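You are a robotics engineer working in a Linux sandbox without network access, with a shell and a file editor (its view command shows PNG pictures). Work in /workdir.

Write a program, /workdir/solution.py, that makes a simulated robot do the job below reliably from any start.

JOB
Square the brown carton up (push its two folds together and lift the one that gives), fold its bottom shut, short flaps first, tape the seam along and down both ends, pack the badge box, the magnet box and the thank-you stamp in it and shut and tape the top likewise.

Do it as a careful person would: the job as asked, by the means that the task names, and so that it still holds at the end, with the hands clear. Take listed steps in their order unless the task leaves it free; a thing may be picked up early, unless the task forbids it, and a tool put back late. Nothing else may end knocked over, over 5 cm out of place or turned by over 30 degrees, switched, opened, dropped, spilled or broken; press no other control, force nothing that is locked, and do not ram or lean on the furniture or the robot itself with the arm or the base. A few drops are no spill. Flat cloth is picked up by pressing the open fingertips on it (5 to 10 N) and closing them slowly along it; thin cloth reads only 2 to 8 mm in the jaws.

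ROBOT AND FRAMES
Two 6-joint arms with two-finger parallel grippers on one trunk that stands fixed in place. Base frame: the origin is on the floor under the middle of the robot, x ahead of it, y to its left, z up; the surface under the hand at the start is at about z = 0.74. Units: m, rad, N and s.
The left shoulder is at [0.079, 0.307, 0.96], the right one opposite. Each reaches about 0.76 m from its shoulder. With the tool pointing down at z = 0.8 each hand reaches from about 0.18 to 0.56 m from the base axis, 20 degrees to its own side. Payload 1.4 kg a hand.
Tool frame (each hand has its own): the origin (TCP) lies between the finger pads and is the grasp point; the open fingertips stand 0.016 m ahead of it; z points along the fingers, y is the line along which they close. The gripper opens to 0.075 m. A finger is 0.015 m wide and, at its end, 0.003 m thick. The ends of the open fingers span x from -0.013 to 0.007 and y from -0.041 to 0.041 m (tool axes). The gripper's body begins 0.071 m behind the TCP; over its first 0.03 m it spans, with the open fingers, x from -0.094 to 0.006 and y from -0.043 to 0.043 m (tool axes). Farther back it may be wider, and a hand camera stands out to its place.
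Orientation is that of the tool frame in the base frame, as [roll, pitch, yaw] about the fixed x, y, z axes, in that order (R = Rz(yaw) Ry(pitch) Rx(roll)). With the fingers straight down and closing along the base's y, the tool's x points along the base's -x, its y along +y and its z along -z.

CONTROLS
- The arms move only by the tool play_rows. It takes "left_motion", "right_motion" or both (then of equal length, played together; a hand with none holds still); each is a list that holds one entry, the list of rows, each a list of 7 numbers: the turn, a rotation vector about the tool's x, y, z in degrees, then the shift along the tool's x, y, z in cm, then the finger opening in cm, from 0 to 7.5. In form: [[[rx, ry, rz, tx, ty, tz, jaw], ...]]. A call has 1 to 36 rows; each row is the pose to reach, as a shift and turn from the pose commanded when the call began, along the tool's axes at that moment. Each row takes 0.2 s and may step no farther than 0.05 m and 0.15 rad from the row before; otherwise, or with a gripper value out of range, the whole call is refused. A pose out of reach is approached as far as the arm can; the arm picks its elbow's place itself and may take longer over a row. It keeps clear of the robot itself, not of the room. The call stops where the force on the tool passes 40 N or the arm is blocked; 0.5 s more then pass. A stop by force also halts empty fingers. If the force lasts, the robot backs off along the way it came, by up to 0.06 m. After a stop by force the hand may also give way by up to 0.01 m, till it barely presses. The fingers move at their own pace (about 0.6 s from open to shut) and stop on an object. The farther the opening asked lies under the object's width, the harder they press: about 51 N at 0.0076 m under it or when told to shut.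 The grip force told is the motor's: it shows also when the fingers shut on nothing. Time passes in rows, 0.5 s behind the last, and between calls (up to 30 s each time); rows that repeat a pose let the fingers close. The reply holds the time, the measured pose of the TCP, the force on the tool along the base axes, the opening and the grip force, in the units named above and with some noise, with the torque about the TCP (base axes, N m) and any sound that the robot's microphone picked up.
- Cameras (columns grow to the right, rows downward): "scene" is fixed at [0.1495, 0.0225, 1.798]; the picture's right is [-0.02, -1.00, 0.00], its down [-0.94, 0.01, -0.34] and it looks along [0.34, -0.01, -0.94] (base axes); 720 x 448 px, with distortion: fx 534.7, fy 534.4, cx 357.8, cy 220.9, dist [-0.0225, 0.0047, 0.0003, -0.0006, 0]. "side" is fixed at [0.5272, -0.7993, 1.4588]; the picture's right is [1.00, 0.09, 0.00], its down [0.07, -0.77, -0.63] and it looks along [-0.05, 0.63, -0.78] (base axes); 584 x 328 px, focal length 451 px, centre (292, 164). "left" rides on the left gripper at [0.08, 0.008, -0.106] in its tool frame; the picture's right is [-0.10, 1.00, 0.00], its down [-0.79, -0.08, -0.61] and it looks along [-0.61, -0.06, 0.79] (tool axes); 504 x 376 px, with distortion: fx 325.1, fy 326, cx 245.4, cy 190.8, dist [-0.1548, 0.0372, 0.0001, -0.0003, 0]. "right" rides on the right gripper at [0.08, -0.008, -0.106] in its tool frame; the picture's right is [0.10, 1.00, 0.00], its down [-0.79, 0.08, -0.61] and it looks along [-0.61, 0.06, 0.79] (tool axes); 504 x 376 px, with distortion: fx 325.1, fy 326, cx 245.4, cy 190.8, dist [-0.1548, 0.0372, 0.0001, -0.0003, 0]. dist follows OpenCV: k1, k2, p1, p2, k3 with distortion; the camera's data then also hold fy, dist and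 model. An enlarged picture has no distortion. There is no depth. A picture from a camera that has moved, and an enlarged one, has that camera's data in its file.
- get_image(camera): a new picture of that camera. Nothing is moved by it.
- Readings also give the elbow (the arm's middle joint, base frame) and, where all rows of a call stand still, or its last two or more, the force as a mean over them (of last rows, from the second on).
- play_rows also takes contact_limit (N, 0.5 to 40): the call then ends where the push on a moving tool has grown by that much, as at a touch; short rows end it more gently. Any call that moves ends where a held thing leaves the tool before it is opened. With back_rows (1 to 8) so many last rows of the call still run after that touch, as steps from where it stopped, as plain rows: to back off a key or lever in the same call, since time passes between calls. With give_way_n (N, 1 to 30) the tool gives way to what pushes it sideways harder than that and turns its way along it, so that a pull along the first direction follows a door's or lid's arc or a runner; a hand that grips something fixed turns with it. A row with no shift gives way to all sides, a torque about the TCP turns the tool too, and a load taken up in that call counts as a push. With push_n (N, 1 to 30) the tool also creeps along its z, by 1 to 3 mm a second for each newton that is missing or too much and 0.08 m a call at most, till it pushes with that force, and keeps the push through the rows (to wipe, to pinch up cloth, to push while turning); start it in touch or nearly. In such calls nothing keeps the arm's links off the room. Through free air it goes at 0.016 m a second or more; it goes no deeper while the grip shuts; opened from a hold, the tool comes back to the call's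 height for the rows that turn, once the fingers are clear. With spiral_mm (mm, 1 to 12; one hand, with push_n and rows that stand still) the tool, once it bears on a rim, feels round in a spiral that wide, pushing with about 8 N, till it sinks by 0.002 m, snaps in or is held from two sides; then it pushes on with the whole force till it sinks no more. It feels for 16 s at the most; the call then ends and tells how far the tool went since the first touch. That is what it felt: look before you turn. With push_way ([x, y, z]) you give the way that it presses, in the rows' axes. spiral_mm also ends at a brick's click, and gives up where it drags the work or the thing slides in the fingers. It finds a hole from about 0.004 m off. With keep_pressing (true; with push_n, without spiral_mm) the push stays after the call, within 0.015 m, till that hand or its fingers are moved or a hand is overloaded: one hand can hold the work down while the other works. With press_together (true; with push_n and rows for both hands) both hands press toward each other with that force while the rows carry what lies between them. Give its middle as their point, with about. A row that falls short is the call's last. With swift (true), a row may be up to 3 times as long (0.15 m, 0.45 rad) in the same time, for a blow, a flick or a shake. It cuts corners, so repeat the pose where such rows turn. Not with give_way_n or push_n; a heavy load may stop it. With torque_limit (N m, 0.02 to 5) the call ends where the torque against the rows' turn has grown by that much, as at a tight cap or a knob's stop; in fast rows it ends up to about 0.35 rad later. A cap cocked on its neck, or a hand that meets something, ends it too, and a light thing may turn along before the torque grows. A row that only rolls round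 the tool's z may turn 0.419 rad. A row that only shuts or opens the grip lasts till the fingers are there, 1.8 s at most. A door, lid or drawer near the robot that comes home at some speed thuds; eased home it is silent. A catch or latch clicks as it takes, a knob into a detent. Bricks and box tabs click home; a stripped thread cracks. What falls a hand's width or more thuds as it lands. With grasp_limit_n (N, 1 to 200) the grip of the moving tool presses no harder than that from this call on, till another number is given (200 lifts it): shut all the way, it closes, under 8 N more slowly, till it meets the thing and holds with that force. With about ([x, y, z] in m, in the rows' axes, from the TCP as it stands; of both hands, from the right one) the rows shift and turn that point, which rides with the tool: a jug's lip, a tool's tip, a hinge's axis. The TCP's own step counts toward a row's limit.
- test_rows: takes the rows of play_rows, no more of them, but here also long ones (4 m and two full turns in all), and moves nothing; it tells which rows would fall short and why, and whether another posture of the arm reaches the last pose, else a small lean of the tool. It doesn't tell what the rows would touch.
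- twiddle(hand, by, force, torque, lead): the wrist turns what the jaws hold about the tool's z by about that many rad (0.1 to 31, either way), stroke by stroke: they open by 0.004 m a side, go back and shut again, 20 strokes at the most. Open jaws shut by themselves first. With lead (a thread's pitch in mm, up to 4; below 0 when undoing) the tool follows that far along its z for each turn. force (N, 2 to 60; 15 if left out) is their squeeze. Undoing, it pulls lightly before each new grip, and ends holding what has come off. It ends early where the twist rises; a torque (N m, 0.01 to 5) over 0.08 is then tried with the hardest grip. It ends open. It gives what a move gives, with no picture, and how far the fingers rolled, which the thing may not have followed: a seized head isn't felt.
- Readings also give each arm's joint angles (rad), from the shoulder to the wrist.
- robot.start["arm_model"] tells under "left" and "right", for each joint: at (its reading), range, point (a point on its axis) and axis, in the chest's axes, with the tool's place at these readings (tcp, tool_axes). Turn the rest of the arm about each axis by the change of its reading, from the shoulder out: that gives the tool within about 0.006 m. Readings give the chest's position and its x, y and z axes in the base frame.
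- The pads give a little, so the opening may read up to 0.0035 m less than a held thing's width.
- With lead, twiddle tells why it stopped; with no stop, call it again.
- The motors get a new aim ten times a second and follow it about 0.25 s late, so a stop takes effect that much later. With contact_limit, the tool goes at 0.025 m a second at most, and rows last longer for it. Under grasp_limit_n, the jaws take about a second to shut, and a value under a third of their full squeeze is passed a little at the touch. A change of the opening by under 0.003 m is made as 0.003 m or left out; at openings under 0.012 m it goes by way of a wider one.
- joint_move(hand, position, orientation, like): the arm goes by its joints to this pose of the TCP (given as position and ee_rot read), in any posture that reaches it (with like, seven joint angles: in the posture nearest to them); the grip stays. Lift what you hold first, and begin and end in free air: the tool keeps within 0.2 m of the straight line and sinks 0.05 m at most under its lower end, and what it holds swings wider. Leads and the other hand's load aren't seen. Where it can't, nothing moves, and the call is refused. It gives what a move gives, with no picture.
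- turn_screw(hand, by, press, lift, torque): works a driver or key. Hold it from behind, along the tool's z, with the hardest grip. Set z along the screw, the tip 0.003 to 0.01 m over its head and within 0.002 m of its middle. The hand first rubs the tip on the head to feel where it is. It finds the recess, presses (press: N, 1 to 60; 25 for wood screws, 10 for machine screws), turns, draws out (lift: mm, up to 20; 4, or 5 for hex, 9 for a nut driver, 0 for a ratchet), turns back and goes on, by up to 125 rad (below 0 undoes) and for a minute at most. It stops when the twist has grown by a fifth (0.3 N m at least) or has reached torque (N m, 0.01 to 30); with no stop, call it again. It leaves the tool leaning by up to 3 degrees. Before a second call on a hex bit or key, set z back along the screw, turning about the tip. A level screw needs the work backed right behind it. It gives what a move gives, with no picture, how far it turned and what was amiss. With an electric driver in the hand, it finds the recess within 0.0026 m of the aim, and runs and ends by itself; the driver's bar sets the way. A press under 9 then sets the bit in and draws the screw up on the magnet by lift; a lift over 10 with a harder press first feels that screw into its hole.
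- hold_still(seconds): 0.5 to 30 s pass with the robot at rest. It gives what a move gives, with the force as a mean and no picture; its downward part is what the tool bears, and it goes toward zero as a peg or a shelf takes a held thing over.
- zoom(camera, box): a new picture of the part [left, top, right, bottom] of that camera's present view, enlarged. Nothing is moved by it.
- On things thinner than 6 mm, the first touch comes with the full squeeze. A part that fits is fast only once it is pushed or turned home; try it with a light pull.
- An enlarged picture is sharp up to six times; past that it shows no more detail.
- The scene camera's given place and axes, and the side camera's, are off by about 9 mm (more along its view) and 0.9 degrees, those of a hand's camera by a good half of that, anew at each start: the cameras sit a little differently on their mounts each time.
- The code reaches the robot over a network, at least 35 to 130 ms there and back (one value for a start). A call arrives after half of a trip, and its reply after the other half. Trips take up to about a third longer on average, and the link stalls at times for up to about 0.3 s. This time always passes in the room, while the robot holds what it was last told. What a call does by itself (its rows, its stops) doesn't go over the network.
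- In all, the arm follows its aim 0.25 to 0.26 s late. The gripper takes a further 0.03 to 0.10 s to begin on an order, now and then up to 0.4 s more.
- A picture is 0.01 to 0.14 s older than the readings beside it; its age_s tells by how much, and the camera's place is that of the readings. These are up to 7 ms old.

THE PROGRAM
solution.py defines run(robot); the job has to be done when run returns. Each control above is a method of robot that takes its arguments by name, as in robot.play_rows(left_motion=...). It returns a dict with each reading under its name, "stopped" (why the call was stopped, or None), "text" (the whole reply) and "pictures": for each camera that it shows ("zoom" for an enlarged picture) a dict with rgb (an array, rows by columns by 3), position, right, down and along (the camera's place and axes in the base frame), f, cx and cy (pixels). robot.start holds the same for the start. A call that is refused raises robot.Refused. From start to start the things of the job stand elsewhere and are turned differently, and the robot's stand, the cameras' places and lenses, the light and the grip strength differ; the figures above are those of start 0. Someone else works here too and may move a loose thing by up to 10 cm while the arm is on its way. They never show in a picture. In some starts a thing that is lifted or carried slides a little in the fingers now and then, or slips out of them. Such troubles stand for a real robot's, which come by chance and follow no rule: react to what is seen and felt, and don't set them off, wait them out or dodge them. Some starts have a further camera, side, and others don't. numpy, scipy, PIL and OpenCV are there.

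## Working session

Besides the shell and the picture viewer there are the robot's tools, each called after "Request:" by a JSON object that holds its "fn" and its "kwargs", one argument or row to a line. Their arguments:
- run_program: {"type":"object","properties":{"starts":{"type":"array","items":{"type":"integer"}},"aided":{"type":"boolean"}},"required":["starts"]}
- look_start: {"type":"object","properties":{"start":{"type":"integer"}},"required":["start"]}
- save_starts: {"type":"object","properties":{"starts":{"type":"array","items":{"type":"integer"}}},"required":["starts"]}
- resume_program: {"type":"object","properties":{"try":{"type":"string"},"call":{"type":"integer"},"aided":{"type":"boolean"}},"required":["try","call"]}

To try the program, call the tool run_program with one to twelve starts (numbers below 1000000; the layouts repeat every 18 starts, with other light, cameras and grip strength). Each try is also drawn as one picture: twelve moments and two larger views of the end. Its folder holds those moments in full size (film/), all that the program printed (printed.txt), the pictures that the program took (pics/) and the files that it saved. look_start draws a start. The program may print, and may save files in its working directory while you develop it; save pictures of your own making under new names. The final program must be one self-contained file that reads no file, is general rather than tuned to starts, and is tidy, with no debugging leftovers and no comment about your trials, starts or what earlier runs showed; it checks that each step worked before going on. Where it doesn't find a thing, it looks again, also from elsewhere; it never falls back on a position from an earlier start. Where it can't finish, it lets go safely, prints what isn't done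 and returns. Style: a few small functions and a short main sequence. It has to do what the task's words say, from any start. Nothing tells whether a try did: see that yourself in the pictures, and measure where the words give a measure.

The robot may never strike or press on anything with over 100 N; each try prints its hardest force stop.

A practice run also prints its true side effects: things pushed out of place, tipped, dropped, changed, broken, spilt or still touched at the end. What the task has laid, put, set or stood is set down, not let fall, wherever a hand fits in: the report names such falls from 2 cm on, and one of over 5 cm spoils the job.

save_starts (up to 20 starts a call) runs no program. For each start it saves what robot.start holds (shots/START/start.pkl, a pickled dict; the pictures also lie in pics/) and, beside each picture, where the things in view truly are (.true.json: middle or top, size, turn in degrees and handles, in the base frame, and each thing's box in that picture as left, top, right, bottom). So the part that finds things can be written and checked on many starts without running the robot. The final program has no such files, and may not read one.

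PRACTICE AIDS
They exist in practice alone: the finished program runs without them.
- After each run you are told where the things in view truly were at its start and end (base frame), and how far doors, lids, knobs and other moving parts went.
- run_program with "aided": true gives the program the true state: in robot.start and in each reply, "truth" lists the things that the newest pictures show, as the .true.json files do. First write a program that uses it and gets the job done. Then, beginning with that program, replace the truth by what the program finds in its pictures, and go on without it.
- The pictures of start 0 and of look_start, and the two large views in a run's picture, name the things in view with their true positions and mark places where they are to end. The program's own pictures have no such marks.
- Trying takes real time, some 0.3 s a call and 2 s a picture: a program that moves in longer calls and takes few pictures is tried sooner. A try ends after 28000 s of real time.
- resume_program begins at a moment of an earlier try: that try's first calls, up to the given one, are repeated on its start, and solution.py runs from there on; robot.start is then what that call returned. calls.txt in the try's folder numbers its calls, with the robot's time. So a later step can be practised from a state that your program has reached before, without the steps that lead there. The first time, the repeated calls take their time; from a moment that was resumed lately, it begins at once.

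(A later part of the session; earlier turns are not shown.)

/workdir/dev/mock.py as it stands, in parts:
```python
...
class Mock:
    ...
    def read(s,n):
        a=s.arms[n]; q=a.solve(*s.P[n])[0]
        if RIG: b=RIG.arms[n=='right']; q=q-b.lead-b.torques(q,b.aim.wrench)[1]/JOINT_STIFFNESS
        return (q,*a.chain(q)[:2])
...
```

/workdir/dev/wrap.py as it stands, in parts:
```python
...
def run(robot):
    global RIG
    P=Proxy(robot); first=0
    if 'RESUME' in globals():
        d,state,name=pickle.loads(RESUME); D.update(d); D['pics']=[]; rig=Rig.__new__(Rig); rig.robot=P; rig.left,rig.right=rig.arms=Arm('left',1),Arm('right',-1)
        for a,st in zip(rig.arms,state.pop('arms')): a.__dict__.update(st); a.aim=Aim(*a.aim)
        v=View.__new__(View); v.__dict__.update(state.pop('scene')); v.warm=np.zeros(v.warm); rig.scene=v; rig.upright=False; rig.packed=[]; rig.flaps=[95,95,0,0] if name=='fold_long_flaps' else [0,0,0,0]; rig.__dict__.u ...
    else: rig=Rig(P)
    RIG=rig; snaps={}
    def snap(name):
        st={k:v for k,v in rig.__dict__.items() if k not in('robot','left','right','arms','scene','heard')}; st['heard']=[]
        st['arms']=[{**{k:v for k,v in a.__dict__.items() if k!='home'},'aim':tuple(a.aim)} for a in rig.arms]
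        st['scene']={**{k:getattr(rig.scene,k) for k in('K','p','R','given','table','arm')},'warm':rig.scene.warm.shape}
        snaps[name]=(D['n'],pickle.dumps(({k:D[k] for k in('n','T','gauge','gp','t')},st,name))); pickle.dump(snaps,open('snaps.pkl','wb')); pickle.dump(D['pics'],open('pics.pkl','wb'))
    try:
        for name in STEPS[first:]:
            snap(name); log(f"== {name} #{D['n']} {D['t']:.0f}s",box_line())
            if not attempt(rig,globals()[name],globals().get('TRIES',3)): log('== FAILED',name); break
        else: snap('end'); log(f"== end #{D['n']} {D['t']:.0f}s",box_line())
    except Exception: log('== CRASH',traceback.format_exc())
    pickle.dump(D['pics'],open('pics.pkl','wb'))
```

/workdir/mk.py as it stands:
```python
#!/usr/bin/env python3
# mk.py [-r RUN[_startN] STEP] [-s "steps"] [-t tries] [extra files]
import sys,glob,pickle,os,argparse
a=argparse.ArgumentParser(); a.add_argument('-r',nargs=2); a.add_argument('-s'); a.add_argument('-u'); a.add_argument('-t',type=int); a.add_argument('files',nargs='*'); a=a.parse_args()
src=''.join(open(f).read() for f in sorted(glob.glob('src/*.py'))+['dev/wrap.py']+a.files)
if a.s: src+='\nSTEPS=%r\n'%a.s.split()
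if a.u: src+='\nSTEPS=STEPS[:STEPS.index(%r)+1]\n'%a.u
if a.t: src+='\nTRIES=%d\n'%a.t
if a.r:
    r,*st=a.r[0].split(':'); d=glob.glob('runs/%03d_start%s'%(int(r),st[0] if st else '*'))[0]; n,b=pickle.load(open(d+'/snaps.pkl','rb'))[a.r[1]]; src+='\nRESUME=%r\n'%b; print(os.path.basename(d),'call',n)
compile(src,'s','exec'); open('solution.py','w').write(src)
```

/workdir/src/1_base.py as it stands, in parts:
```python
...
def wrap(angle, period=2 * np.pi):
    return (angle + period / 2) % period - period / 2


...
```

```bash
cd /workdir && cat src/8_tape.py src/8_turn.py src/8_u_pack.py src/9_main.py; cat /tmp/t.py /tmp/x.py; cat l.sh tl.sh
```

```text
# ---- the tape gun

ROLLER = np.array([0.1415, -0.051, 0.003])
GUN_GRIP = np.array([-0.05, -0.017, 0]), frame(lean(X, 35), Y)
GUN_PARTS = np.array([cuboid([-0.09, -0.017, 0], np.eye(3), (0.127, 0.021, 0.028))]
                     + [cuboid([0.034, 0.008, 0.002], turn(angle * DEG * Z), (0.106, 0.014, 0.048))
                        for angle in range(0, 180, 15)])


def lying_gun(x, y, yaw):
    return [x, y, TABLE + 0.029] + GUN_PARTS @ turn(yaw * Z).T


def spot_gun(view, near=np.array([0.42, -0.5]), span=0.3):
    return spot(view, lying_gun, 'brown or teal', near, span, np.arange(-90, 91, 6) * DEG)


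class Gun:
    """The tape gun in the right hand: its place and turn there, and where it belongs on the table."""

    def __init__(self, rig):
        self.rig, self.arm = rig, rig.right
        self.p, self.R = -GUN_GRIP[0] @ GUN_GRIP[1], GUN_GRIP[1].T
        self.place = reach_for(rig, 'tape gun', self.arm, spot_gun, self.plan)[1]
        rig.grip([self.arm], 0, rows=4, grasp_limit_n=200)
        check(0.015 < self.arm.gap < 0.03, 'the tape gun is not in the fingers')
        self.arm.weight, self.arm.weight_at = 5.0, self.p + self.R @ (0.008 * X)

    def plan(self, place):
        grasp = self.lying(place)
        return self.arm, (Aim(grasp.p - 0.1 * grasp.R[:, 2], grasp.R, OPEN), grasp)

    def lying(self, place, height=0.0):
        return touch(on_table(place, 0.029 + height), turn(place[2] * Z) @ self.R.T, tip=self.p)

    def roller(self):
        return self.arm.point(self.p + self.R @ ROLLER)

    def over(self, box, u, z, slope, force=ZERO, v=0.0):
        """The aim that has the roller at u and z by the seam, with the handle raised by slope towards the robot."""
        R = turn((box.place[2] - 0.7 * np.clip(u, -0.1, 0.122)) * Z) @ turn(slope * DEG * Y) @ turn(90 * DEG * X)
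        return touch(box.at(u, v, z), R @ self.R.T, force, tip=self.p + self.R @ ROLLER)

    def measure(self):
        """Finds how the gun has come to sit in the fingers."""
        p, R = self.arm.pose()

        def held(*x):
            turned = turn(self.R @ x[3:]) @ self.R
            return self.p + self.R @ (GUN_GRIP[0] + x[:3]) - turned @ GUN_GRIP[0], turned

        def shape(*x):
            return p + (held(*x)[0] + GUN_PARTS @ held(*x)[1].T) @ R.T

        found = fit([self.rig.overview(p, 0.45)], shape, 'brown or teal', np.zeros(6),
                    [0.015, 0.001, 0.005, 0.02, 0.08, 0.005], (0.025, 0.02, 0.012, 0.006, 0.004, 0.003), gap=0.005)
        note('held', np.round(found.x * ([1000] * 3 + [1 / DEG] * 3), 1), round(found.seen, 2), round(found.matched, 2))  #dev
        check(self.arm.gap > 0.015 and found.seen > 0.2 and found.matched > 0.6, 'the tape gun has slipped')
        self.p, self.R = held(*found.x)

    def put_back(self):
        self.rig.travel({self.arm: self.lying(self.place, 0.15)})
        self.rig.go(self.arm, self.lying(self.place, 0.03), step=0.02)
        self.rig.go(self.arm, self.lying(self.place, 0.002), step=0.007)
        self.arm.weight = 0.0
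        self.rig.go(self.arm, self.lying(self.place), rows=2)
        let_go(self.rig, self.arm, 0.05)
        self.rig.places['tape gun'] = self.place


# ---- taping

END, TOP, DEPTH = 0.126, 0.013, -0.06


def pressing(box, u, z, force, yaw, tilt):
    """The left hand's open fingers on the top, one each side of the seam."""
    towards = turn(-yaw * DEG * Z) @ box.u
    return touch(box.at(u, 0, z), frame(lean(towards, tilt), cross(Z, towards)), -force * Z, OPEN)


def hold_flaps(rig, box):
    """Presses both long flaps shut near the robot's end, and the carton down on the table."""
    arm, hand = rig.left, partial(pressing, box, -0.04)
    held = arm.easiest(([hand(0.006, force, yaw, tilt) for force in (14, 19, 19)]
                        for tilt in (54, 51, 48, 45, 42) for yaw in (62, 70)), enough=0.02)
    rig.travel({arm: hand(0.09, 0, 15, 30)})
    rig.go(arm, hand(0.05, 0, 15, 30), step=0.015)
    rig.go(arm, hand(0.032, 3, 15, 32), hand(0.018, 9, 30, 40), *held, step=0.007, swing=0.07, hold=2)
    check(-0.012 < arm.point()[2] - box.c[2] < 0.02, 'the long flaps do not go down')


def leave_flaps(rig, box):
    p, R = rig.left.aim[:2]
    rig.go(rig.left, Aim(p + 0.014 * Z, R), rows=3, hold=0)
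    rig.go(rig.left, Aim(p + 0.1 * box.v + 0.02 * Z, R), Aim(p + 0.22 * box.v + 0.08 * (box.u + Z), R), hold=0)


def hold_far_end(rig, box):
    rig.travel({rig.left: pressing(box, 0.04, 0.06, 0, 42, 26)})
    rig.go(rig.left, *(pressing(box, 0.04, z, force, 42, 26) for z, force in ((0.012, 0), (0.003, 4), (0.003, 19))),
           step=0.015, rows=3)


class Taping:
    """Guides the gun's roller round the carton. It rolls freely, so it may not press on the corners."""

    def __init__(self, rig, gun, box):
        self.rig, self.gun, self.box = rig, gun, box
        self.drag, self.miss, self.hand = ZERO, ZERO, None

    def roll(self, u, z, slope, normal=ZERO, force=0.0, tolerance=0.008):
        """Rolls on to u and z, pressing on the face with this normal; the left hand braces the carton against that."""
        rig, box = self.rig, self.box
        for _ in range(5):
            self.drag = self.drag - (self.drag @ normal) * normal
            leg = {rig.right: self.gun.over(box, u, z, slope, self.drag - force * normal)}
            if self.hand:
                leg[rig.left] = self.hand._replace(wrench=self.hand.wrench + np.r_[force * self.brace, ZERO])
            rig.move([leg], step=0.006 if force else 0.012, swing=0.05, rows=2)
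            check(rig.right.gap > 0.015, 'the tape gun has slipped')
            self.miss = box.at(u, 0, z) - self.gun.roller()
            stray = self.miss - (self.miss @ normal) * normal
            self.drag = np.clip(self.drag + 60 * stray, -2.5, 2.5)
            note('gun', self.gun, box, round(1000 * u), round(1000 * z), round(force, 1), np.round([box.u, box.v, Z] @ self.drag, 1))  #dev
            if norm(stray) < tolerance:
                break
        check(norm(stray) < 0.015 and abs(self.miss @ normal) < 0.03, 'the roller does not follow the carton')

    def glide(self, u, z, slope, tolerance=0.012):
        self.drag = 0.5 * self.drag
        self.roll(u, z, slope, tolerance=tolerance)

    def feel(self, way):
        """Takes the face that the roller bears on to be where it is felt."""
        self.box.c = self.box.c - (self.miss @ way) * way

    def far_wall(self):
        rig, gun, box = self.rig, self.gun, self.box
        rig.go(gun.arm, gun.over(box, 0.09, 0.04, 62), step=0.02, hold=0)
        self.roll(0.09, TOP, 62, Z, 2)
        self.feel(Z)
        rig.go(gun.arm, gun.over(box, 0.09, 0.04, 62), gun.over(box, 0.15, 0.04, 68), gun.over(box, 0.147, DEPTH, 80),
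               step=0.02, swing=0.07, hold=0)
        self.hand, self.brace = rig.left.aim, 0.45 * box.u
        self.glide(END + 0.01, DEPTH, 80, 0.005)
        self.roll(END, DEPTH, 80, box.u, 2)
        self.roll(END, DEPTH, 80, box.u, 5)
        self.drag = self.drag + 0.7 * Z
        for z, slope in ((-0.048, 79), (-0.036, 76), (-0.024, 72), (-0.013, 68)):
            self.roll(END, z, slope, box.u, 5, 0.005)
        self.feel(box.u)
        self.glide(END + 0.003, -0.008, 66)
        self.hand = None
        self.glide(END + 0.003, 0.026, 62)
        self.glide(0.1, 0.024, 62, 0.004)
        self.roll(0.1, TOP, 62, Z, 2.5, 0.004)

    def seam(self, start, end):
        for u in np.linspace(start, end, 1 + int((start - end) / 0.012)):
            self.roll(u, TOP, np.interp(u, [-0.1, 0.06], [53, 62]), Z, np.interp(u, [0.03, 0.06], [7, 10]))
        self.feel(Z)

    def near_wall(self):
        rig, box = self.rig, self.box
        hold_far_end(rig, box)
        self.roll(-0.098, TOP, 52, Z, 6, 0.003)
        self.glide(-0.098, TOP + 0.004, 52)
        self.glide(-END - 0.012, TOP + 0.004, 48, 0.008)
        self.glide(-END - 0.01, -0.014, 42, 0.004)
        self.hand, self.brace = rig.left.aim, -0.45 * box.u
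        self.roll(-END, -0.014, 41, -box.u, 2.5, 0.004)
        for z in np.linspace(-0.014, DEPTH, 5):
            self.roll(-END, z, 41, -box.u, 5.5, 0.005)
        self.feel(box.u)

    def cut(self):
        """Tips the gun until the blade cuts, and takes it away."""
        rig, gun, box = self.rig, self.gun, self.box
        rig.heard.clear()
        for slope in (48, 53, 58, 63):
            self.roll(-END - 0.0008 * (slope - 46), DEPTH, slope, -box.u, 5, 0.014)
            if 'snap' in ' '.join(rig.heard):
                break
        rig.move([{rig.left: self.hand, gun.arm: gun.over(box, -0.148, DEPTH, slope)}], step=0.006, rows=3, hold=0)
        rig.move([{rig.left: Aim(self.hand.p + 0.01 * Z, self.hand.R), gun.arm: gun.over(box, -0.15, -0.01, 57)},
                  {rig.left: Aim(self.hand.p + 0.06 * Z, self.hand.R), gun.arm: gun.over(box, -0.145, 0.04, 60)}],
                 step=0.02, hold=0)


def lay_tape(rig, gun):
    rig.go(gun.arm, gun.lying(gun.place, 0.03), gun.lying(gun.place, 0.15), step=0.02, hold=0)
    box = find_box(rig)
    hold_flaps(rig, box)
    box = follow_box(rig, box)
    rig.travel({gun.arm: gun.over(box, 0.09, 0.08, 55, v=-0.1)}, hold=2)
    gun.measure()
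    taping = Taping(rig, gun, box)
    taping.far_wall()
    taping.seam(0.1, 0.075)
    rig.flaps[2:] = 90, 90
    leave_flaps(rig, box)
    taping.box = follow_box(rig, taping.box)
    taping.seam(0.062, -0.09)
    taping.box = follow_box(rig, taping.box)
    taping.near_wall()
    taping.cut()
    rig.rest()


def tape(rig):
    gun = Gun(rig)
    try:
        lay_tape(rig, gun)
    except (Trouble, rig.robot.Refused):
        rig.withdraw()
        raise
    finally:
        gun.put_back()


# ---- turning the carton over

HALF_SIZE = np.array([LENGTH / 2 + CARD, (FLAP + LONG_WALL + CARD) / 2])


def carton_on_end(x, y, yaw, corner=90 * DEG):
    """The carton on a short wall; yaw points from its closed bottom to its open top."""
    centre = np.array([x, y, TABLE + HALF_SIZE[0]]) - (FLAP - CARD) / 2 * heading(yaw)
    R = turn(yaw * Z) @ turn(-90 * DEG * Y) @ turn((90 * DEG - corner) * Z)
    return carton(centre, R, corner, STRAIGHT, np.full(4, 90 * DEG))


def find_stance(rig):
    """Whether the carton stands on end, and its x, y and yaw."""
    rig.rest()
    x, y, yaw = rig.places['carton']
    view, fits = rig.overview(np.array([x, y, TABLE + 0.1]), 0.65), []
    for on_end, shape in enumerate((standing_carton(True), carton_on_end)):
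        score, place = search(view, shape, 'brown', np.array([x, y]), 0.16, yaw + np.arange(-40, 41, 4) * DEG)
        found = fit([view], shape, 'brown', np.r_[place, 90 * DEG], [0.02, 0.02, 0.1, 0.1])
        fits.append((2 * score + found.seen, on_end, found))
    _, on_end, found = max(fits)
    note('stance', [(round(s, 2), f.x.round(3), round(f.seen, 2), round(f.matched, 2)) for s, _, f in fits])  #dev
    check(found.seen > 0.3 and found.matched > 0.7, 'the carton does not stand as it should')
    rig.places['carton'] = found.x[:3]
    return on_end, found.x[:3]


def quarter_turn(rig, place, half, pivot, goal, forwards):
    """Lifts the carton by a pivot, from which it swings a quarter turn towards the robot, and sets it down at goal.

    Its half size, and the pivot's place from its middle, are given forwards and upwards."""
    start, end = place + np.r_[pivot[0] * heading(place[2])[:2], 0], goal - np.r_[pivot[1] * heading(goal[2])[:2], 0]
    top = norm(half + pivot) + 0.012
    carry(rig, [(*start, half[1] + pivot[1], forwards), (*(start + end) / 2, top, 30), (*end, top, 30),
                (*end, half[0] + pivot[0] - 0.004, 30)])
    rig.places['carton'] = goal


def turn_over(rig):
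    """Turns the carton over its near end, in two quarter turns."""
    goal = WORK_PLACES[True]
    for _ in range(6):
        on_end, place = find_stance(rig)
        if on_end:
            rig.upright, rig.flaps = True, [0, 0, 0, 0]
            quarter_turn(rig, place, HALF_SIZE[::-1], np.array([0.014, 0]), goal, 0)
        elif rig.upright:
            return
        else:
            quarter_turn(rig, place, HALF_SIZE, np.array([0.075, 0.028]), goal - [0, 0, 12 * DEG], 30)
    raise Trouble('the carton could not be turned over')


# ---- packing

Slot = namedtuple('Slot', 'item v level lean')
SLOTS = Slot(BADGE, 0.025, 0, 0), Slot(MAGNET, -0.035, 0, 7), Slot(STAMP, 0.023, BADGE.size[2], 0)
FLOOR = TABLE + 2 * CARD + 0.001


def take_upright(rig, item):
    """Takes an item from straight above with the left hand, after laying it within that hand's reach if need be."""
    for _ in range(3):
        arm, place = take(rig, item, upright=True)
        if arm is rig.left and arm.aim.R[2, 2] < -0.999 and abs(arm.aim.R[:, 0] @ heading(place[2])) > 0.99:
            return place
        set_aside(rig, item, arm, place)
    raise Trouble(f'the {item.name} cannot be taken from above')


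def way_in(box, slot, height):
    """The aims that lower the hand to a slot. It only just fits in the carton, lengthwise."""
    levels = 0.975, 0.89, 0.835, FLOOR + slot.level + height
    return [Aim(box.at(0.006, share * slot.v, z - box.c[2]), turn(-(slot.lean + more) * DEG * box.u) @ frame(-Z, box.v))
            for z, share, more in zip(levels, (0.5, 0.8, 1, 1), (16, 6, 0, 0))]


def seen_inside(rig, box, item):
    view = rig.overview(box.c, 0.4)
    u, v = np.meshgrid(np.arange(-0.105, 0.105, 0.002), np.arange(-0.072, 0.072, 0.002))
    area = sample(view.mask(item.colour), view.project(box.at(u[..., None], v[..., None], -0.065))).sum() * 0.002 ** 2
    note('inside', item.name, round(area / item.size[0] / item.size[1], 2))  #dev
    return area > 0.15 * item.size[0] * item.size[1]


def put_in(rig, slot):
    arm, item = rig.left, slot.item
    place = take_upright(rig, item)
    held = arm.aim
    try:
        rig.shift({arm: 0.09 * Z})
        way = way_in(find_box(rig), slot, held.p[2] - TABLE)
        check(arm.ease(way) > -0.15, 'the carton is out of reach')
        rig.travel({arm: way[0]}, hold=1)
        rig.go(arm, *way[1:3], step=0.015)
        rig.settle([arm])
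        rig.go(arm, way[3], step=0.008)
        note('in', rig.look(arm) and item.name)  #dev
        check(arm.gap > 0.018, f'the {item.name} slipped from the fingers')
        check(arm.pose()[0][2] < way[3].p[2] + 0.02, f'the {item.name} does not go down into the carton')
    except Trouble:
        rig.withdraw()
        if arm.gap > 0.018:
            rig.travel({arm: Aim(held.p + 0.09 * Z, held.R)})
            rig.go(arm, Aim(held.p + 0.002 * Z, held.R), step=0.012)
            let_go(rig, arm, OPEN)
            rig.places[item.name] = place
        raise
    rig.grip([arm], item.size[1] + 0.008, grasp_limit_n=200)
    rig.packed.append(item.name)
    rig.go(arm, *way[2::-1], step=0.02, hold=0)


def pack(rig):
    """Sets the two boxes side by side in the carton, and the stamp on top."""
    for slot in SLOTS:
        box = bring_to_work_place(rig)
        if slot.item is not STAMP and seen_inside(rig, box, slot.item):
            rig.packed.append(slot.item.name)
        if slot.item.name not in rig.packed:
            put_in(rig, slot)

# ---- the job

def back_off(rig):
    """Lets go, and brings both hands up and aside."""
    with suppress(Trouble, rig.robot.Refused):
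        rig.grip(rig.arms, OPEN, grasp_limit_n=200)
    rig.withdraw()
    for arm in rig.arms:
        with suppress(rig.robot.Refused):
            rig.swing(arm, arm.home)


def attempt(rig, step, tries=3):
    for _ in range(tries):
        try:
            step(rig)
            return True
        except (Trouble, rig.robot.Refused) as trouble:
            print(f'{step.__name__}: {trouble}')
            note('TROUBLE', step.__name__, trouble)  #dev
            back_off(rig)
    return False


STEPS = 'calibrate clear_table centre_flat square stand fold_short_flaps fold_long_flaps tape turn_over pack'.split()
def side(rig):
    try: rig.robot.get_image(camera='side')
    except Exception: pass
def peek(rig):
    find_box(rig); side(rig)
def items(rig):
    b=find_box(rig); seen_inside(rig,b,BADGE); seen_inside(rig,b,MAGNET)
    for it in ITEMS:
        t=D['T'][it.name]; C,A=true_rim(); log(it.name,mm(A@(mine(t['centre'])-C)),t['yaw'],t['tilt'])
n=$(ls runs | cut -d_ -f1 | sort -n | tail -1)
for d in runs/${n}_*; do if [ $d/log.txt -nt solution.py ]; then echo $d; grep -v "${2:-^zzz}" $d/log.txt | tail -${1:-80} | cut -c1-210; else echo "old $d"; fi; done
# tape log: merges heard sounds into gun lines
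n=$(ls runs | cut -d_ -f1 | sort -n | tail -1)
for d in runs/${n}_start${1:-*}; do echo $d; sed -n "/== ${2:-tape}/,\$p" $d/log.txt | awk '/ roll \|/{h=""; if(match($0,/heard.*/)) h=substr($0,RSTART+6); if(match($0,/stopped.*/)) h=h substr($0,RSTART); match($0,/C\[.*T[-0-9\/?]*/); c=substr($0,RSTART,RLENGTH); sub(/ el.* az/," ",c); sub(/ W.*/,"",c); if(c==lc) c=""; else lc=c; n=$1; next} /^  gun/{sub(/in hand.*roller true/,"T"); sub(/read /,"R"); sub(/  gun /,""); print n,$0,c,h; next} /pic |rest|set_down|bring_to|crease_long|put_back|let_go|withdraw|back_off|reach_for|__init|hold_flaps|lay_tape/{next} {print}' | sed 's/ el-90//; s/ W[0-9]* B/ B/' | cut -c1-180; done
```

```bash
cd /workdir && python3 - <<'E'
s=open('dev/wrap.py').read()
s=s.replace("globals()[name],globals()","globals()[name.rstrip('0123456789')],globals()")
s=s.replace("if name=='fold_long_flaps' else","if name.startswith('fold_long_flaps') else")
open('dev/wrap.py','w').write(s)
s=open('src/9_main.py').read()
s=s.replace("turn_over pack'","turn_over pack fold_short_flaps2 fold_long_flaps2 tape2'")
open('src/9_main.py','w').write(s)
E
./mk.py -r 86 end -s "pack items fold_short_flaps2 peek fold_long_flaps2 peek2 tape2 peek3" -t 1 /tmp/t.py /tmp/x.py
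```

```text
086_start5 call 295
```

Request:
{"fn": "resume_program", "kwargs": {
  "try": "086_start5",
  "call": 295,
  "aided": true
}}

```text
start 5: the program ran to its end; ended at 795 s after 173 calls; force stops 0; side effects: none; picture: runs/088_start5/film.png
truly, at the start (base frame, m): badge box middle [0.568, 0.063, 0.755], turned -179.0 degrees; brown carton inside top [0.39, -0.209, 0.818], turned -117.0 degrees; magnet box middle [0.428, 0.013, 0.757], turned 23.0 degrees; thank-you stamp middle [0.595, -0.097, 0.752], turned -149.0 degrees; brown carton back wall middle [0.362, -0.363, 0.751], turned to 178.0 degrees (shut 90.0, open 0.0); brown carton back bottom flap middle [0.283, -0.323, 0.751], turned to 0.0 degrees (shut 90.0, open 0.0); brown carton right wall middle [0.346, -0.395, 0.744], turned to 2.0 degrees (shut 90.0, open 0.0); brown carton right bottom flap middle [0.27, -0.356, 0.744], turned to -0.0 degrees (shut 90.0, open 0.0); brown carton back top flap middle [0.441, -0.403, 0.751], turned to 0.0 degrees (shut 90.0, open 0.0); brown carton right top flap middle [0.421, -0.433, 0.744], turned to -0.0 degrees (shut 90.0, open 0.0); brown carton front bottom flap middle [0.35, -0.189, 0.742], turned to 0.0 degrees (shut 90.0, open 0.0); brown carton left wall middle [0.446, -0.198, 0.748], turned to 2.0 degrees (shut 90.0, open 0.0); brown carton left bottom flap middle [0.37, -0.16, 0.748], turned to 0.0 degrees (shut 90.0, open 0.0); brown carton front top flap middle [0.509, -0.27, 0.742], turned to 0.0 degrees (shut 90.0, open 0.0); brown carton left top flap middle [0.521, -0.237, 0.748], turned to 0.0 degrees (shut 90.0, open 0.0); teal tape gun middle [0.556, -0.662, 0.769], turned 19.0 degrees
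truly, at the end (base frame, m): brown carton middle [0.365, 0.022, 0.792], turned 19.0 degrees; badge box middle [0.39, -0.02, 0.761], turned -159.0 degrees; brown carton inside top [0.389, -0.051, 0.748], turned 19.0 degrees; magnet box middle [0.412, -0.078, 0.763], turned 18.0 degrees; thank-you stamp middle [0.391, -0.03, 0.788], turned -162.0 degrees; brown carton left top flap middle [0.322, -0.072, 0.834], turned to 97.4 degrees (shut 90.0, open 0.0); brown carton back top flap middle [0.408, -0.085, 0.843], turned to 90.6 degrees (shut 90.0, open 0.0); brown carton back wall middle [0.42, -0.122, 0.792], turned to 92.6 degrees (shut 90.0, open 0.0); brown carton left wall middle [0.287, -0.086, 0.792], turned to 87.4 degrees (shut 90.0, open 0.0); brown carton front top flap middle [0.377, -0.014, 0.843], turned to 90.5 degrees (shut 90.0, open 0.0); brown carton left bottom flap middle [0.322, -0.072, 0.747], turned to 91.4 degrees (shut 90.0, open 0.0)
truly, parts that move: brown carton back wall turns from 90 (shut) to 0 (open) degrees: 178 at the start, 92.5 to 178 on the way, 92.6 at the end; brown carton back bottom flap turns from 90 (shut) to 0 (open) degrees: 0 at the start, 0 to 90.4 on the way, 90 at the end; brown carton right wall turns from 90 (shut) to 0 (open) degrees: 2 at the start, 2 to 87.5 on the way, 87.4 at the end; brown carton right bottom flap turns from 90 (shut) to 0 (open) degrees: -0 at the start, -0 to 92.7 on the way, 89.7 at the end; brown carton back top flap turns from 90 (shut) to 0 (open) degrees: 0 at the start, -0.4 to 90.6 on the way, 90.6 at the end; brown carton right top flap turns from 90 (shut) to 0 (open) degrees: -0 at the start, -0 to 168.4 on the way, 99.9 at the end; brown carton front bottom flap turns from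 90 (shut) to 0 (open) degrees: 0 at the start, 0 to 90.4 on the way, 90 at the end; brown carton left wall turns from 90 (shut) to 0 (open) degrees: 2 at the start, 2 to 87.5 on the way, 87.4 at the end
```

```bash
cd /workdir && sed -n '/== items/,/== tape2/p' runs/088*/log.txt | grep -v " pic " | cut -c1-200; ./tl.sh 5 tape2
```

```text
== items #343 586s C[390 -43 792] el90 az19 W88 B92/90/90/90 T0/0/0/0
#344 589s rest C[390 -43 792] el90 az19 W88 B92/90/90/90 T0/0/0/0
  box [390 -45] [19 93 0 1 0 1 0] 0.94 1.0 true C[390 -43 792] el90 az19 W88 B92/90/90/90 T0/0/0/0
  inside badge box 0.37
  inside magnet box 0.62
magnet box [8 -34 -80] 18.0 3
badge box [7 29 -82] -158.0 3
thank-you stamp [5 20 -54] -161.0 3
== fold_short_flaps2 #347 589s C[390 -43 792] el90 az19 W88 B92/90/90/90 T0/0/0/0
  box [390 -45] [19 93 0 1 1 1 0] 0.94 1.0 true C[390 -43 792] el90 az19 W88 B92/90/90/90 T0/0/0/0
#349 594s fold_short_flaps |l[537 10 932] e[-6 1 -4]1d F[-4 2 -1] g55 |r[236 -103 932] e[-1 -3 -4]1d F[-1 0 1] g55 C[390 -43 792] el90 az19 W88 B92/90/90/90 T0/0/0/0
#350 596s fold_short_flaps |l[541 8 898] e[-2 -1 1]1d F[-5 2 -1] g55 |r[235 -102 893] e[-1 -2 -3]1d F[1 -1 2] g55 C[390 -43 792] el90 az19 W88 B92/90/90/90 T0/0/0/0
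#351 600s fold_short_flaps |l[475 -7 806] e[-2 6 -10]2d F[3 -3 1] g55 |r[296 -80 812] e[-5 -2 -3]1d F[-1 0 1] g55 C[388 -44 792] el90 az20 W88 B92/90/90/90 T128/132/0/0
#352 602s fold_short_flaps |l[485 -6 805] e[7 7 -10]2d F[0 0 -1] g12 |r[287 -85 813] e[-14 -6 -3]4d F[-1 1 1] g14 C[386 -46 793] el89 az20 W88 B92/90/90/90 T164/168/0/0 stopped:stopped in row 2 (left 
#353 602s fold_short_flaps |l[486 -4 804] e[0 0 0]0d F[1 -1 -1] g12 |r[287 -85 813] e[-14 -6 -3]4d F[0 0 0] g14 C[386 -46 793] el89 az20 W88 B92/90/90/90 T164/168/0/0
#354 603s fold_short_flaps |l[486 -4 804] e[0 0 0]0d F[0 0 -1] g12 |r[286 -85 812] e[0 0 0]0d F[-1 -1 0] g14 C[386 -46 793] el89 az20 W88 B92/90/90/90 T164/168/0/0
#355 605s fold_short_flaps |l[486 -4 804] e[0 0 0]0d F[-1 0 2] g55 |r[286 -84 812] e[1 1 0]0d F[0 0 2] g55 C[386 -46 792] el90 az19 W88 B92/90/90/90 T137/142/0/0
#356 606s fold_short_flaps |l[486 -6 804] e[0 -1 0]0d F[0 1 -1] g12 |r[285 -84 812] e[-1 1 0]0d F[-1 0 0] g14 C[386 -47 792] el90 az19 W88 B92/90/90/90 T164/168/0/0 stopped:stopped in row 1 (left hand
#357 607s fold_short_flaps |l[486 -6 804] e[0 0 0]0d F[0 -1 -2] g12 |r[284 -84 812] e[-1 1 0]0d F[1 0 0] g14 C[386 -47 792] el90 az19 W88 B92/90/90/90 T164/168/0/0
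#358 608s fold_short_flaps |l[486 -6 804] e[0 0 0]0d F[1 0 -1] g12 |r[284 -84 812] e[0 0 0]0d F[0 0 0] g14 C[386 -47 792] el90 az19 W88 B92/90/90/90 T164/168/0/0
#359 610s fold_short_flaps |l[486 -6 804] e[0 0 0]0d F[-1 1 2] g55 |r[285 -83 813] e[0 1 0]0d F[0 1 1] g55 C[386 -47 792] el90 az19 W88 B92/90/90/90 T136/142/0/0
#360 612s fold_short_flaps |l[501 -3 931] e[1 2 -5]1d F[4 -1 0] g55 |r[283 -87 935] e[4 -1 -2]1d F[0 1 -1] g55 C[386 -47 792] el90 az19 W88 B92/90/90/90 T98/100/0/0
== peek #360 612s C[386 -47 792] el90 az19 W88 B92/90/90/90 T98/100/0/0
#361 616s rest C[386 -47 792] el90 az19 W88 B92/90/90/90 T98/100/0/0
  box [386 -49] [19 93 0 95 95 1 0] 0.98 1.0 true C[386 -47 792] el90 az19 W88 B92/90/90/90 T98/100/0/0
== fold_long_flaps2 #363 616s C[386 -47 792] el90 az19 W88 B92/90/90/90 T98/100/0/0
  box [386 -49] [19 93 0 95 95 1 0] 0.98 0.99 true C[386 -47 792] el90 az19 W88 B92/90/90/90 T98/100/0/0
#365 621s crease_long_flap |l[340 68 939] e[-5 0 -4]1d F[-1 0 0] g0 |r[419 -163 865] e[-5 -1 -3]2d F[-3 1 0] g75 C[386 -47 792] el90 az19 W88 B92/90/90/90 T98/100/0/0
#366 623s crease_long_flap |l[348 48 898] e[-6 5 -4]2d F[-2 2 -1] g0 |r[410 -136 823] e[-6 0 -4]1d F[3 0 -1] g75 C[386 -47 792] el90 az19 W88 B92/90/90/90 T98/100/0/0
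#367 624s crease_long_flap |l[362 16 899] e[-1 0 -2]0d F[-4 8 0] g0 |r[410 -127 824] e[-3 2 -4]1d F[4 -6 -2] g75 C[387 -48 794] el89 az19 W88 B91/90/90/90 T97/100/17/0
  long 18 0.35 21 60
#368 626s crease_long_flap |l[365 11 886] e[-4 13 -6]3d F[-3 8 3] g0 |r[410 -127 824] e[-3 1 -4]1d F[4 -5 -1] g75 C[388 -49 792] el90 az19 W88 B91/90/90/90 T97/100/27/0
  long 39 0.31 33 50
#369 627s crease_long_flap |l[369 8 878] e[-4 18 -5]4d F[-4 8 5] g0 |r[410 -127 824] e[-3 1 -4]1d F[4 -5 -1] g75 C[388 -49 792] el90 az19 W88 B91/90/90/90 T97/100/36/0
  long 51 0.39 44 45
#370 628s crease_long_flap |l[373 -4 866] e[-2 14 -8]3d F[-3 8 5] g0 |r[410 -127 824] e[-3 1 -4]1d F[3 -6 0] g75 C[388 -49 792] el90 az19 W88 B91/90/90/90 T97/100/58/0
  long 62 0.5 65 46
#371 630s crease_long_flap |l[374 -11 850] e[-3 14 -4]3d F[-1 4 9] g0 |r[410 -127 824] e[-3 1 -4]1d F[1 -2 0] g75 C[388 -49 792] el90 az19 W88 B91/90/90/90 T97/100/82/0
  long 83 0.45 86 47
#372 631s crease_long_flap |l[375 -12 845] e[-4 14 1]3d F[0 2 12] g0 |r[410 -128 824] e[-3 1 -4]1d F[1 0 -1] g75 C[388 -49 792] el90 az19 W88 B91/90/90/90 T97/100/90/0
  long 92 0.41 92 47
#373 633s crease_long_flap |l[359 31 909] e[1 0 -1]1d F[2 -2 0] g0 |r[422 -151 827] e[0 1 0]0d F[-4 1 1] g75 C[388 -49 792] el90 az19 W88 B91/90/90/90 T97/100/46/0
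#374 638s rest C[388 -49 792] el90 az19 W88 B91/90/90/90 T97/100/46/0
  box [387 -51] [19 93 0 95 95 43 0] 0.98 0.99 true C[388 -49 792] el90 az19 W88 B91/90/90/90 T97/100/46/0
#376 642s crease_long_flap |l[345 63 863] e[-3 1 -4]2d F[0 0 2] g75 |r[425 -169 938] e[-2 0 -4]1d F[-2 -1 -1] g0 C[388 -49 792] el90 az19 W88 B91/90/90/90 T97/100/46/0
#377 643s crease_long_flap |l[352 39 824] e[-6 2 -4]1d F[-1 2 0] g75 |r[418 -143 902] e[0 -1 -1]0d F[1 1 1] g0 C[388 -49 792] el90 az19 W88 B91/90/90/90 T97/100/46/0
#378 645s crease_long_flap |l[359 31 825] e[-1 2 -2]0d F[-4 9 1] g75 |r[408 -113 900] e[-1 4 -1]1d F[2 -5 2] g0 C[388 -50 792] el90 az19 W88 B91/90/90/90 T97/100/46/16
  long 18 0.35 20 61
#379 647s crease_long_flap |l[359 31 825] e[-1 2 -3]0d F[-3 7 0] g75 |r[405 -107 890] e[2 -8 -3]1d F[2 -7 3] g0 C[388 -50 792] el90 az19 W88 B91/90/90/90 T97/100/46/25
  long 38 0.32 31 53
#380 648s crease_long_flap |l[359 31 825] e[-1 2 -3]0d F[-4 6 1] g75 |r[400 -98 880] e[0 -7 -6]2d F[2 -6 5] g0 C[388 -50 792] el90 az19 W88 B91/90/90/90 T97/100/46/40
  long 49 0.43 47 50
#381 650s crease_long_flap |l[359 30 825] e[-1 2 -3]0d F[-4 6 0] g75 |r[396 -85 865] e[0 -5 -7]1d F[1 -4 6] g0 C[388 -50 792] el90 az19 W88 B91/90/90/90 T97/100/46/63
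  long 65 0.45 69 52
#382 651s crease_long_flap |l[359 30 825] e[-1 1 -3]0d F[-2 2 0] g75 |r[394 -80 848] e[0 -7 -2]1d F[0 -2 8] g0 C[388 -50 792] el90 az19 W88 B91/90/90/90 T97/100/46/87
  long 87 0.39 89 52
#383 653s crease_long_flap |l[351 51 825] e[-1 -1 -3]0d F[3 -2 -1] g75 |r[414 -132 905] e[-1 0 -5]1d F[0 0 -2] g0 C[388 -49 792] el90 az19 W88 B91/90/90/90 T97/100/46/43
== peek2 #383 653s C[388 -49 792] el90 az19 W88 B91/90/90/90 T97/100/46/43
#384 657s rest C[388 -49 792] el90 az19 W88 B91/90/90/90 T97/100/46/43
  box [387 -51] [19 93 0 95 95 42 45] 0.98 0.99 true C[388 -49 792] el90 az19 W88 B91/90/90/90 T97/100/46/43
== tape2 #386 657s C[388 -49 792] el90 az19 W88 B91/90/90/90 T97/100/46/43
runs/088_start5
== tape2 #386 657s C[388 -49 792] el90 az19 B91/90/90/90 T97/100/46/43
  item tape gun [528 -661] err [-4 -2] 0
  box [387 -51] [19 93 0 95 95 42 45] 0.98 0.99 true C[388 -49 792] el90 az19 B91/90/90/90 T97/100/46/43
  box [387 -50] [18 93 0 95 95 90 90] 0.85 0.99 true C[388 -49 792] el90 az19 B91/90/90/90 T97/100/90/91
  held [ 4.7  1.  -1.2  0.6  0.9  0.3] 0.58 0.89
#400 689s far_wall |l[342 -60 846] e[-7 3 -4]2d F[1 0 21] g75 |r[409 -22 1066] e[-2 0 1]1d F[2 0 -3] g22 C[388 -49 792] el90 az19 B91/90/90/90 T97/100/90/91
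#401 90 13 2 [0.4 0.1 0. ] T [80 0 14] R[83 -1 8] al 64 C[388 -49 792] 19 rip
#402 695s far_wall |l[343 -60 846] e[-6 3 -4]2d F[0 -1 21] g75 |r[526 9 974] e[3 -2 5]1d F[-6 -1 -5] g22 C[388 -49 792] el90 az19 B91/90/90/90 T97/100/90/91 heard:snap
#403 136 -60 0.0 [-0.   0.   0.2] T [139 3 -64] R[140 1 -64] al 80  
#404 136 -60 0.0 [-0.1 -0.1  0.6] T [135 3 -66] R[137 1 -66] al 81  
#405 136 -60 0.0 [-0.1 -0.1  0.9] T [134 3 -66] R[136 0 -66] al 81  
#406 136 -60 0.0 [-0.  -0.2  1.2] T [132 3 -65] R[135 2 -65] al 81  
#407 136 -60 0.0 [-0.3 -0.3  1.2] T [139 4 -60] R[140 1 -60] al 79  
#408 126 -60 2 [-0.  -0.5  1.1] T [126 5 -60] R[129 3 -59] al 80 C[387 -49 792] 19 
#409 126 -60 5 [-0.  -0.8  1.1] T [124 4 -60] R[126 4 -59] al 80  rip
#410 126 -48 5 [-0.  -1.   1.7] T [127 5 -47] R[127 4 -46] al 79  snap, rip
#411 126 -36 5 [ 0.  -1.3  1.5] T [129 6 -33] R[127 4 -33] al 76  rip
#412 126 -36 5 [ 0.  -1.5  1.3] T [126 6 -33] R[127 4 -33] al 76  
#413 126 -24 5 [-0.  -1.4  1.3] T [127 1 -25] R[127 -1 -24] al 72  
#414 126 -13 5 [-0.  -1.3  1.4] T [126 -2 -15] R[128 -2 -14] al 69  rip
#415 129 -8 0.0 [-0.3 -0.5  0.8] T [138 -3 -9] R[135 -3 -9] al 65  
#416 129 26 0.0 [-0.5 -0.2  0.3] T [136 0 27] R[135 -1 27] al 61  
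#417 100 24 0.0 [-0.2 -0.2  0.3] T [100 4 20] R[99 1 21] al 62  
#418 100 13 2.5 [-0.1 -0.4  0. ] T [99 7 13] R[98 3 13] al 62  rip
#419 100 13 10.0 [-0.1 -0.5  0. ] T [99 7 14] R[100 2 12] al 62  
#420 88 13 10.0 [-0.1 -0.6  0. ] T [88 4 14] R[87 1 14] al 62  rip
#421 75 13 10.0 [-0.3 -0.6  0. ] T [80 3 14] R[78 0 14] al 61  
#422 723s leave_flaps |l[349 -55 857] e[-1 8 -7]2d F[0 0 -1] g75 |r[401 -28 1033] e[1 0 0]0d F[4 2 6] g22 C[387 -49 792] el90 az19 B91/90/90/90 T97/100/90/91
#423 725s leave_flaps |l[361 171 933] e[4 0 2]2d F[0 -1 -1] g75 |r[401 -28 1033] e[1 -1 0]1d F[1 2 6] g22 C[387 -49 792] el90 az19 B91/90/90/90 T97/100/90/91
  box [387 -51] [18 93 0 95 95 90 90] 0.82 1.0 true C[387 -49 792] el90 az19 B91/90/90/90 T97/100/90/91
#425 62 13 10.0 [-0.4 -0.5  0. ] T [63 2 14] R[65 -1 13] al 61  rip
#426 49 13 8.9 [-0.6 -0.4  0. ] T [49 3 13] R[53 -1 14] al 61  rip
#427 37 13 7.7 [-0.8 -0.4  0. ] T [36 3 13] R[40 -1 14] al 61  
#428 24 13 7.0 [-0.9 -0.5  0. ] T [22 4 13] R[25 2 14] al 60  rip
#429 11 13 7.0 [-1.  -0.5  0. ] T [9 3 13] R[13 0 14] al 59  rip
#430 -1 13 7.0 [-0.8 -0.5  0. ] T [-8 4 13] R[-5 1 14] al 59  rip
#431 -14 13 7.0 [-0.6 -0.6  0. ] T [-19 4 13] R[-16 1 14] al 58  
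#432 -27 13 7.0 [-0.5 -0.5  0. ] T [-30 3 14] R[-29 -1 13] al 57  rip
#433 -39 13 7.0 [-0.4 -0.5  0. ] T [-42 2 14] R[-41 -1 14] al 56  rip
#434 -52 13 7.0 [-0.4 -0.4  0. ] T [-53 3 14] R[-53 -1 14] al 55  
#435 -65 13 7.0 [-0.4 -0.3  0. ] T [-68 2 13] R[-65 -2 14] al 55  rip
#436 -77 13 7.0 [-0.4 -0.3  0. ] T [-79 2 13] R[-77 -1 13] al 54  rip
#437 -90 13 7.0 [-0.3 -0.2  0. ] T [-93 3 13] R[-91 0 13] al 54  
  box [386 -51] [18 92 0 95 95 90 90] 0.75 0.92 true C[387 -49 792] el90 az19 B91/90/90/90 T97/100/90/90
#439 747s hold_far_end |l[421 -44 898] e[-3 -5 -3]3d F[-3 3 -2] g75 |r[216 -98 1024] e[-1 0 1]0d F[2 0 2] g22 C[387 -49 792] el90 az19 B91/90/90/90 T97/100/90/90
#440 750s hold_far_end |l[414 -37 844] e[-10 1 1]2d F[0 1 24] g74 |r[216 -98 1024] e[-1 0 1]0d F[2 0 2] g22 C[387 -49 792] el90 az19 B91/90/90/90 T97/100/90/90
#441 -98 13 6 [-0.2 -0.2  0. ] T [-103 3 13] R[-99 -2 13] al 52  rip
#442 -98 17 0.0 [ 0.2 -0.1 -0. ] T [-104 4 19] R[-103 1 18] al 52  
#443 -138 17 0.0 [ 0.1 -0.1 -0.2] T [-140 5 22] R[-137 0 21] al 47  
#444 -136 -14 0.0 [ 0.  -0.1 -0.4] T [-138 4 -8] R[-136 1 -10] al 41  
#445 -136 -14 0.0 [-0.1 -0.2 -0.7] T [-137 4 -8] R[-134 1 -9] al 41  
#446 -136 -14 0.0 [-0.2 -0.2 -1. ] T [-135 4 -8] R[-134 0 -9] al 40  
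#447 -136 -14 0.0 [-0.4 -0.2 -1.2] T [-138 4 -9] R[-134 0 -10] al 41  
#448 -136 -14 0.0 [-0.4 -0.2 -1.4] T [-136 4 -9] R[-135 1 -11] al 40  
#449 -126 -14 2.5 [ 0.  -0.2 -1.3] T [-126 0 -14] R[-125 -1 -15] al 41  
#450 -126 -14 5.5 [-0.  -0.1 -1.3] T [-126 0 -14] R[-124 -1 -15] al 41  rip
#451 -126 -26 5.5 [-0.  -0.  -1.3] T [-127 1 -24] R[-124 -1 -25] al 41  rip
#452 -126 -37 5.5 [ 0.   0.  -1.4] T [-127 1 -35] R[-124 -1 -36] al 41  
#453 -126 -48 5.5 [ 0.   0.1 -1.5] T [-127 -1 -47] R[-124 -1 -47] al 41  rip
#454 -126 -60 5.5 [ 0.   0.2 -1.5] T [-125 -1 -58] R[-124 -1 -59] al 40  snap, rip
#455 -128 -60 5 [ 0.   0.3 -1.4] T [-126 0 -61] R[-126 -1 -62] al 47  
#456 -132 -60 5 [ 0.   0.4 -1.3] T [-128 -1 -60] R[-128 -2 -61] al 52  snap
#457 774s cut |l[414 -37 844] e[-9 2 0]2d F[-3 0 24] g74 |r[161 -115 952] e[-1 1 2]1d F[1 0 -4] g22 C[387 -49 792] el90 az19 B91/90/90/90 T97/100/90/91
#458 776s cut |l[425 -41 899] e[1 -2 -5]0d F[0 -1 0] g75 |r[186 -106 1060] e[2 1 1]1d F[-2 0 -5] g22 C[387 -49 792] el90 az19 B91/90/90/90 T97/100/90/91
== peek3 #465 791s C[387 -49 792] el90 az19 B91/90/90/90 T97/100/90/91
  box [387 -51] [18 93 0 95 95 90 90] 0.91 0.91 true C[387 -49 792] el90 az19 B91/90/90/90 T97/100/90/91
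== end #468 794s C[387 -49 792] el90 az19 B91/90/90/90 T97/100/90/91
```

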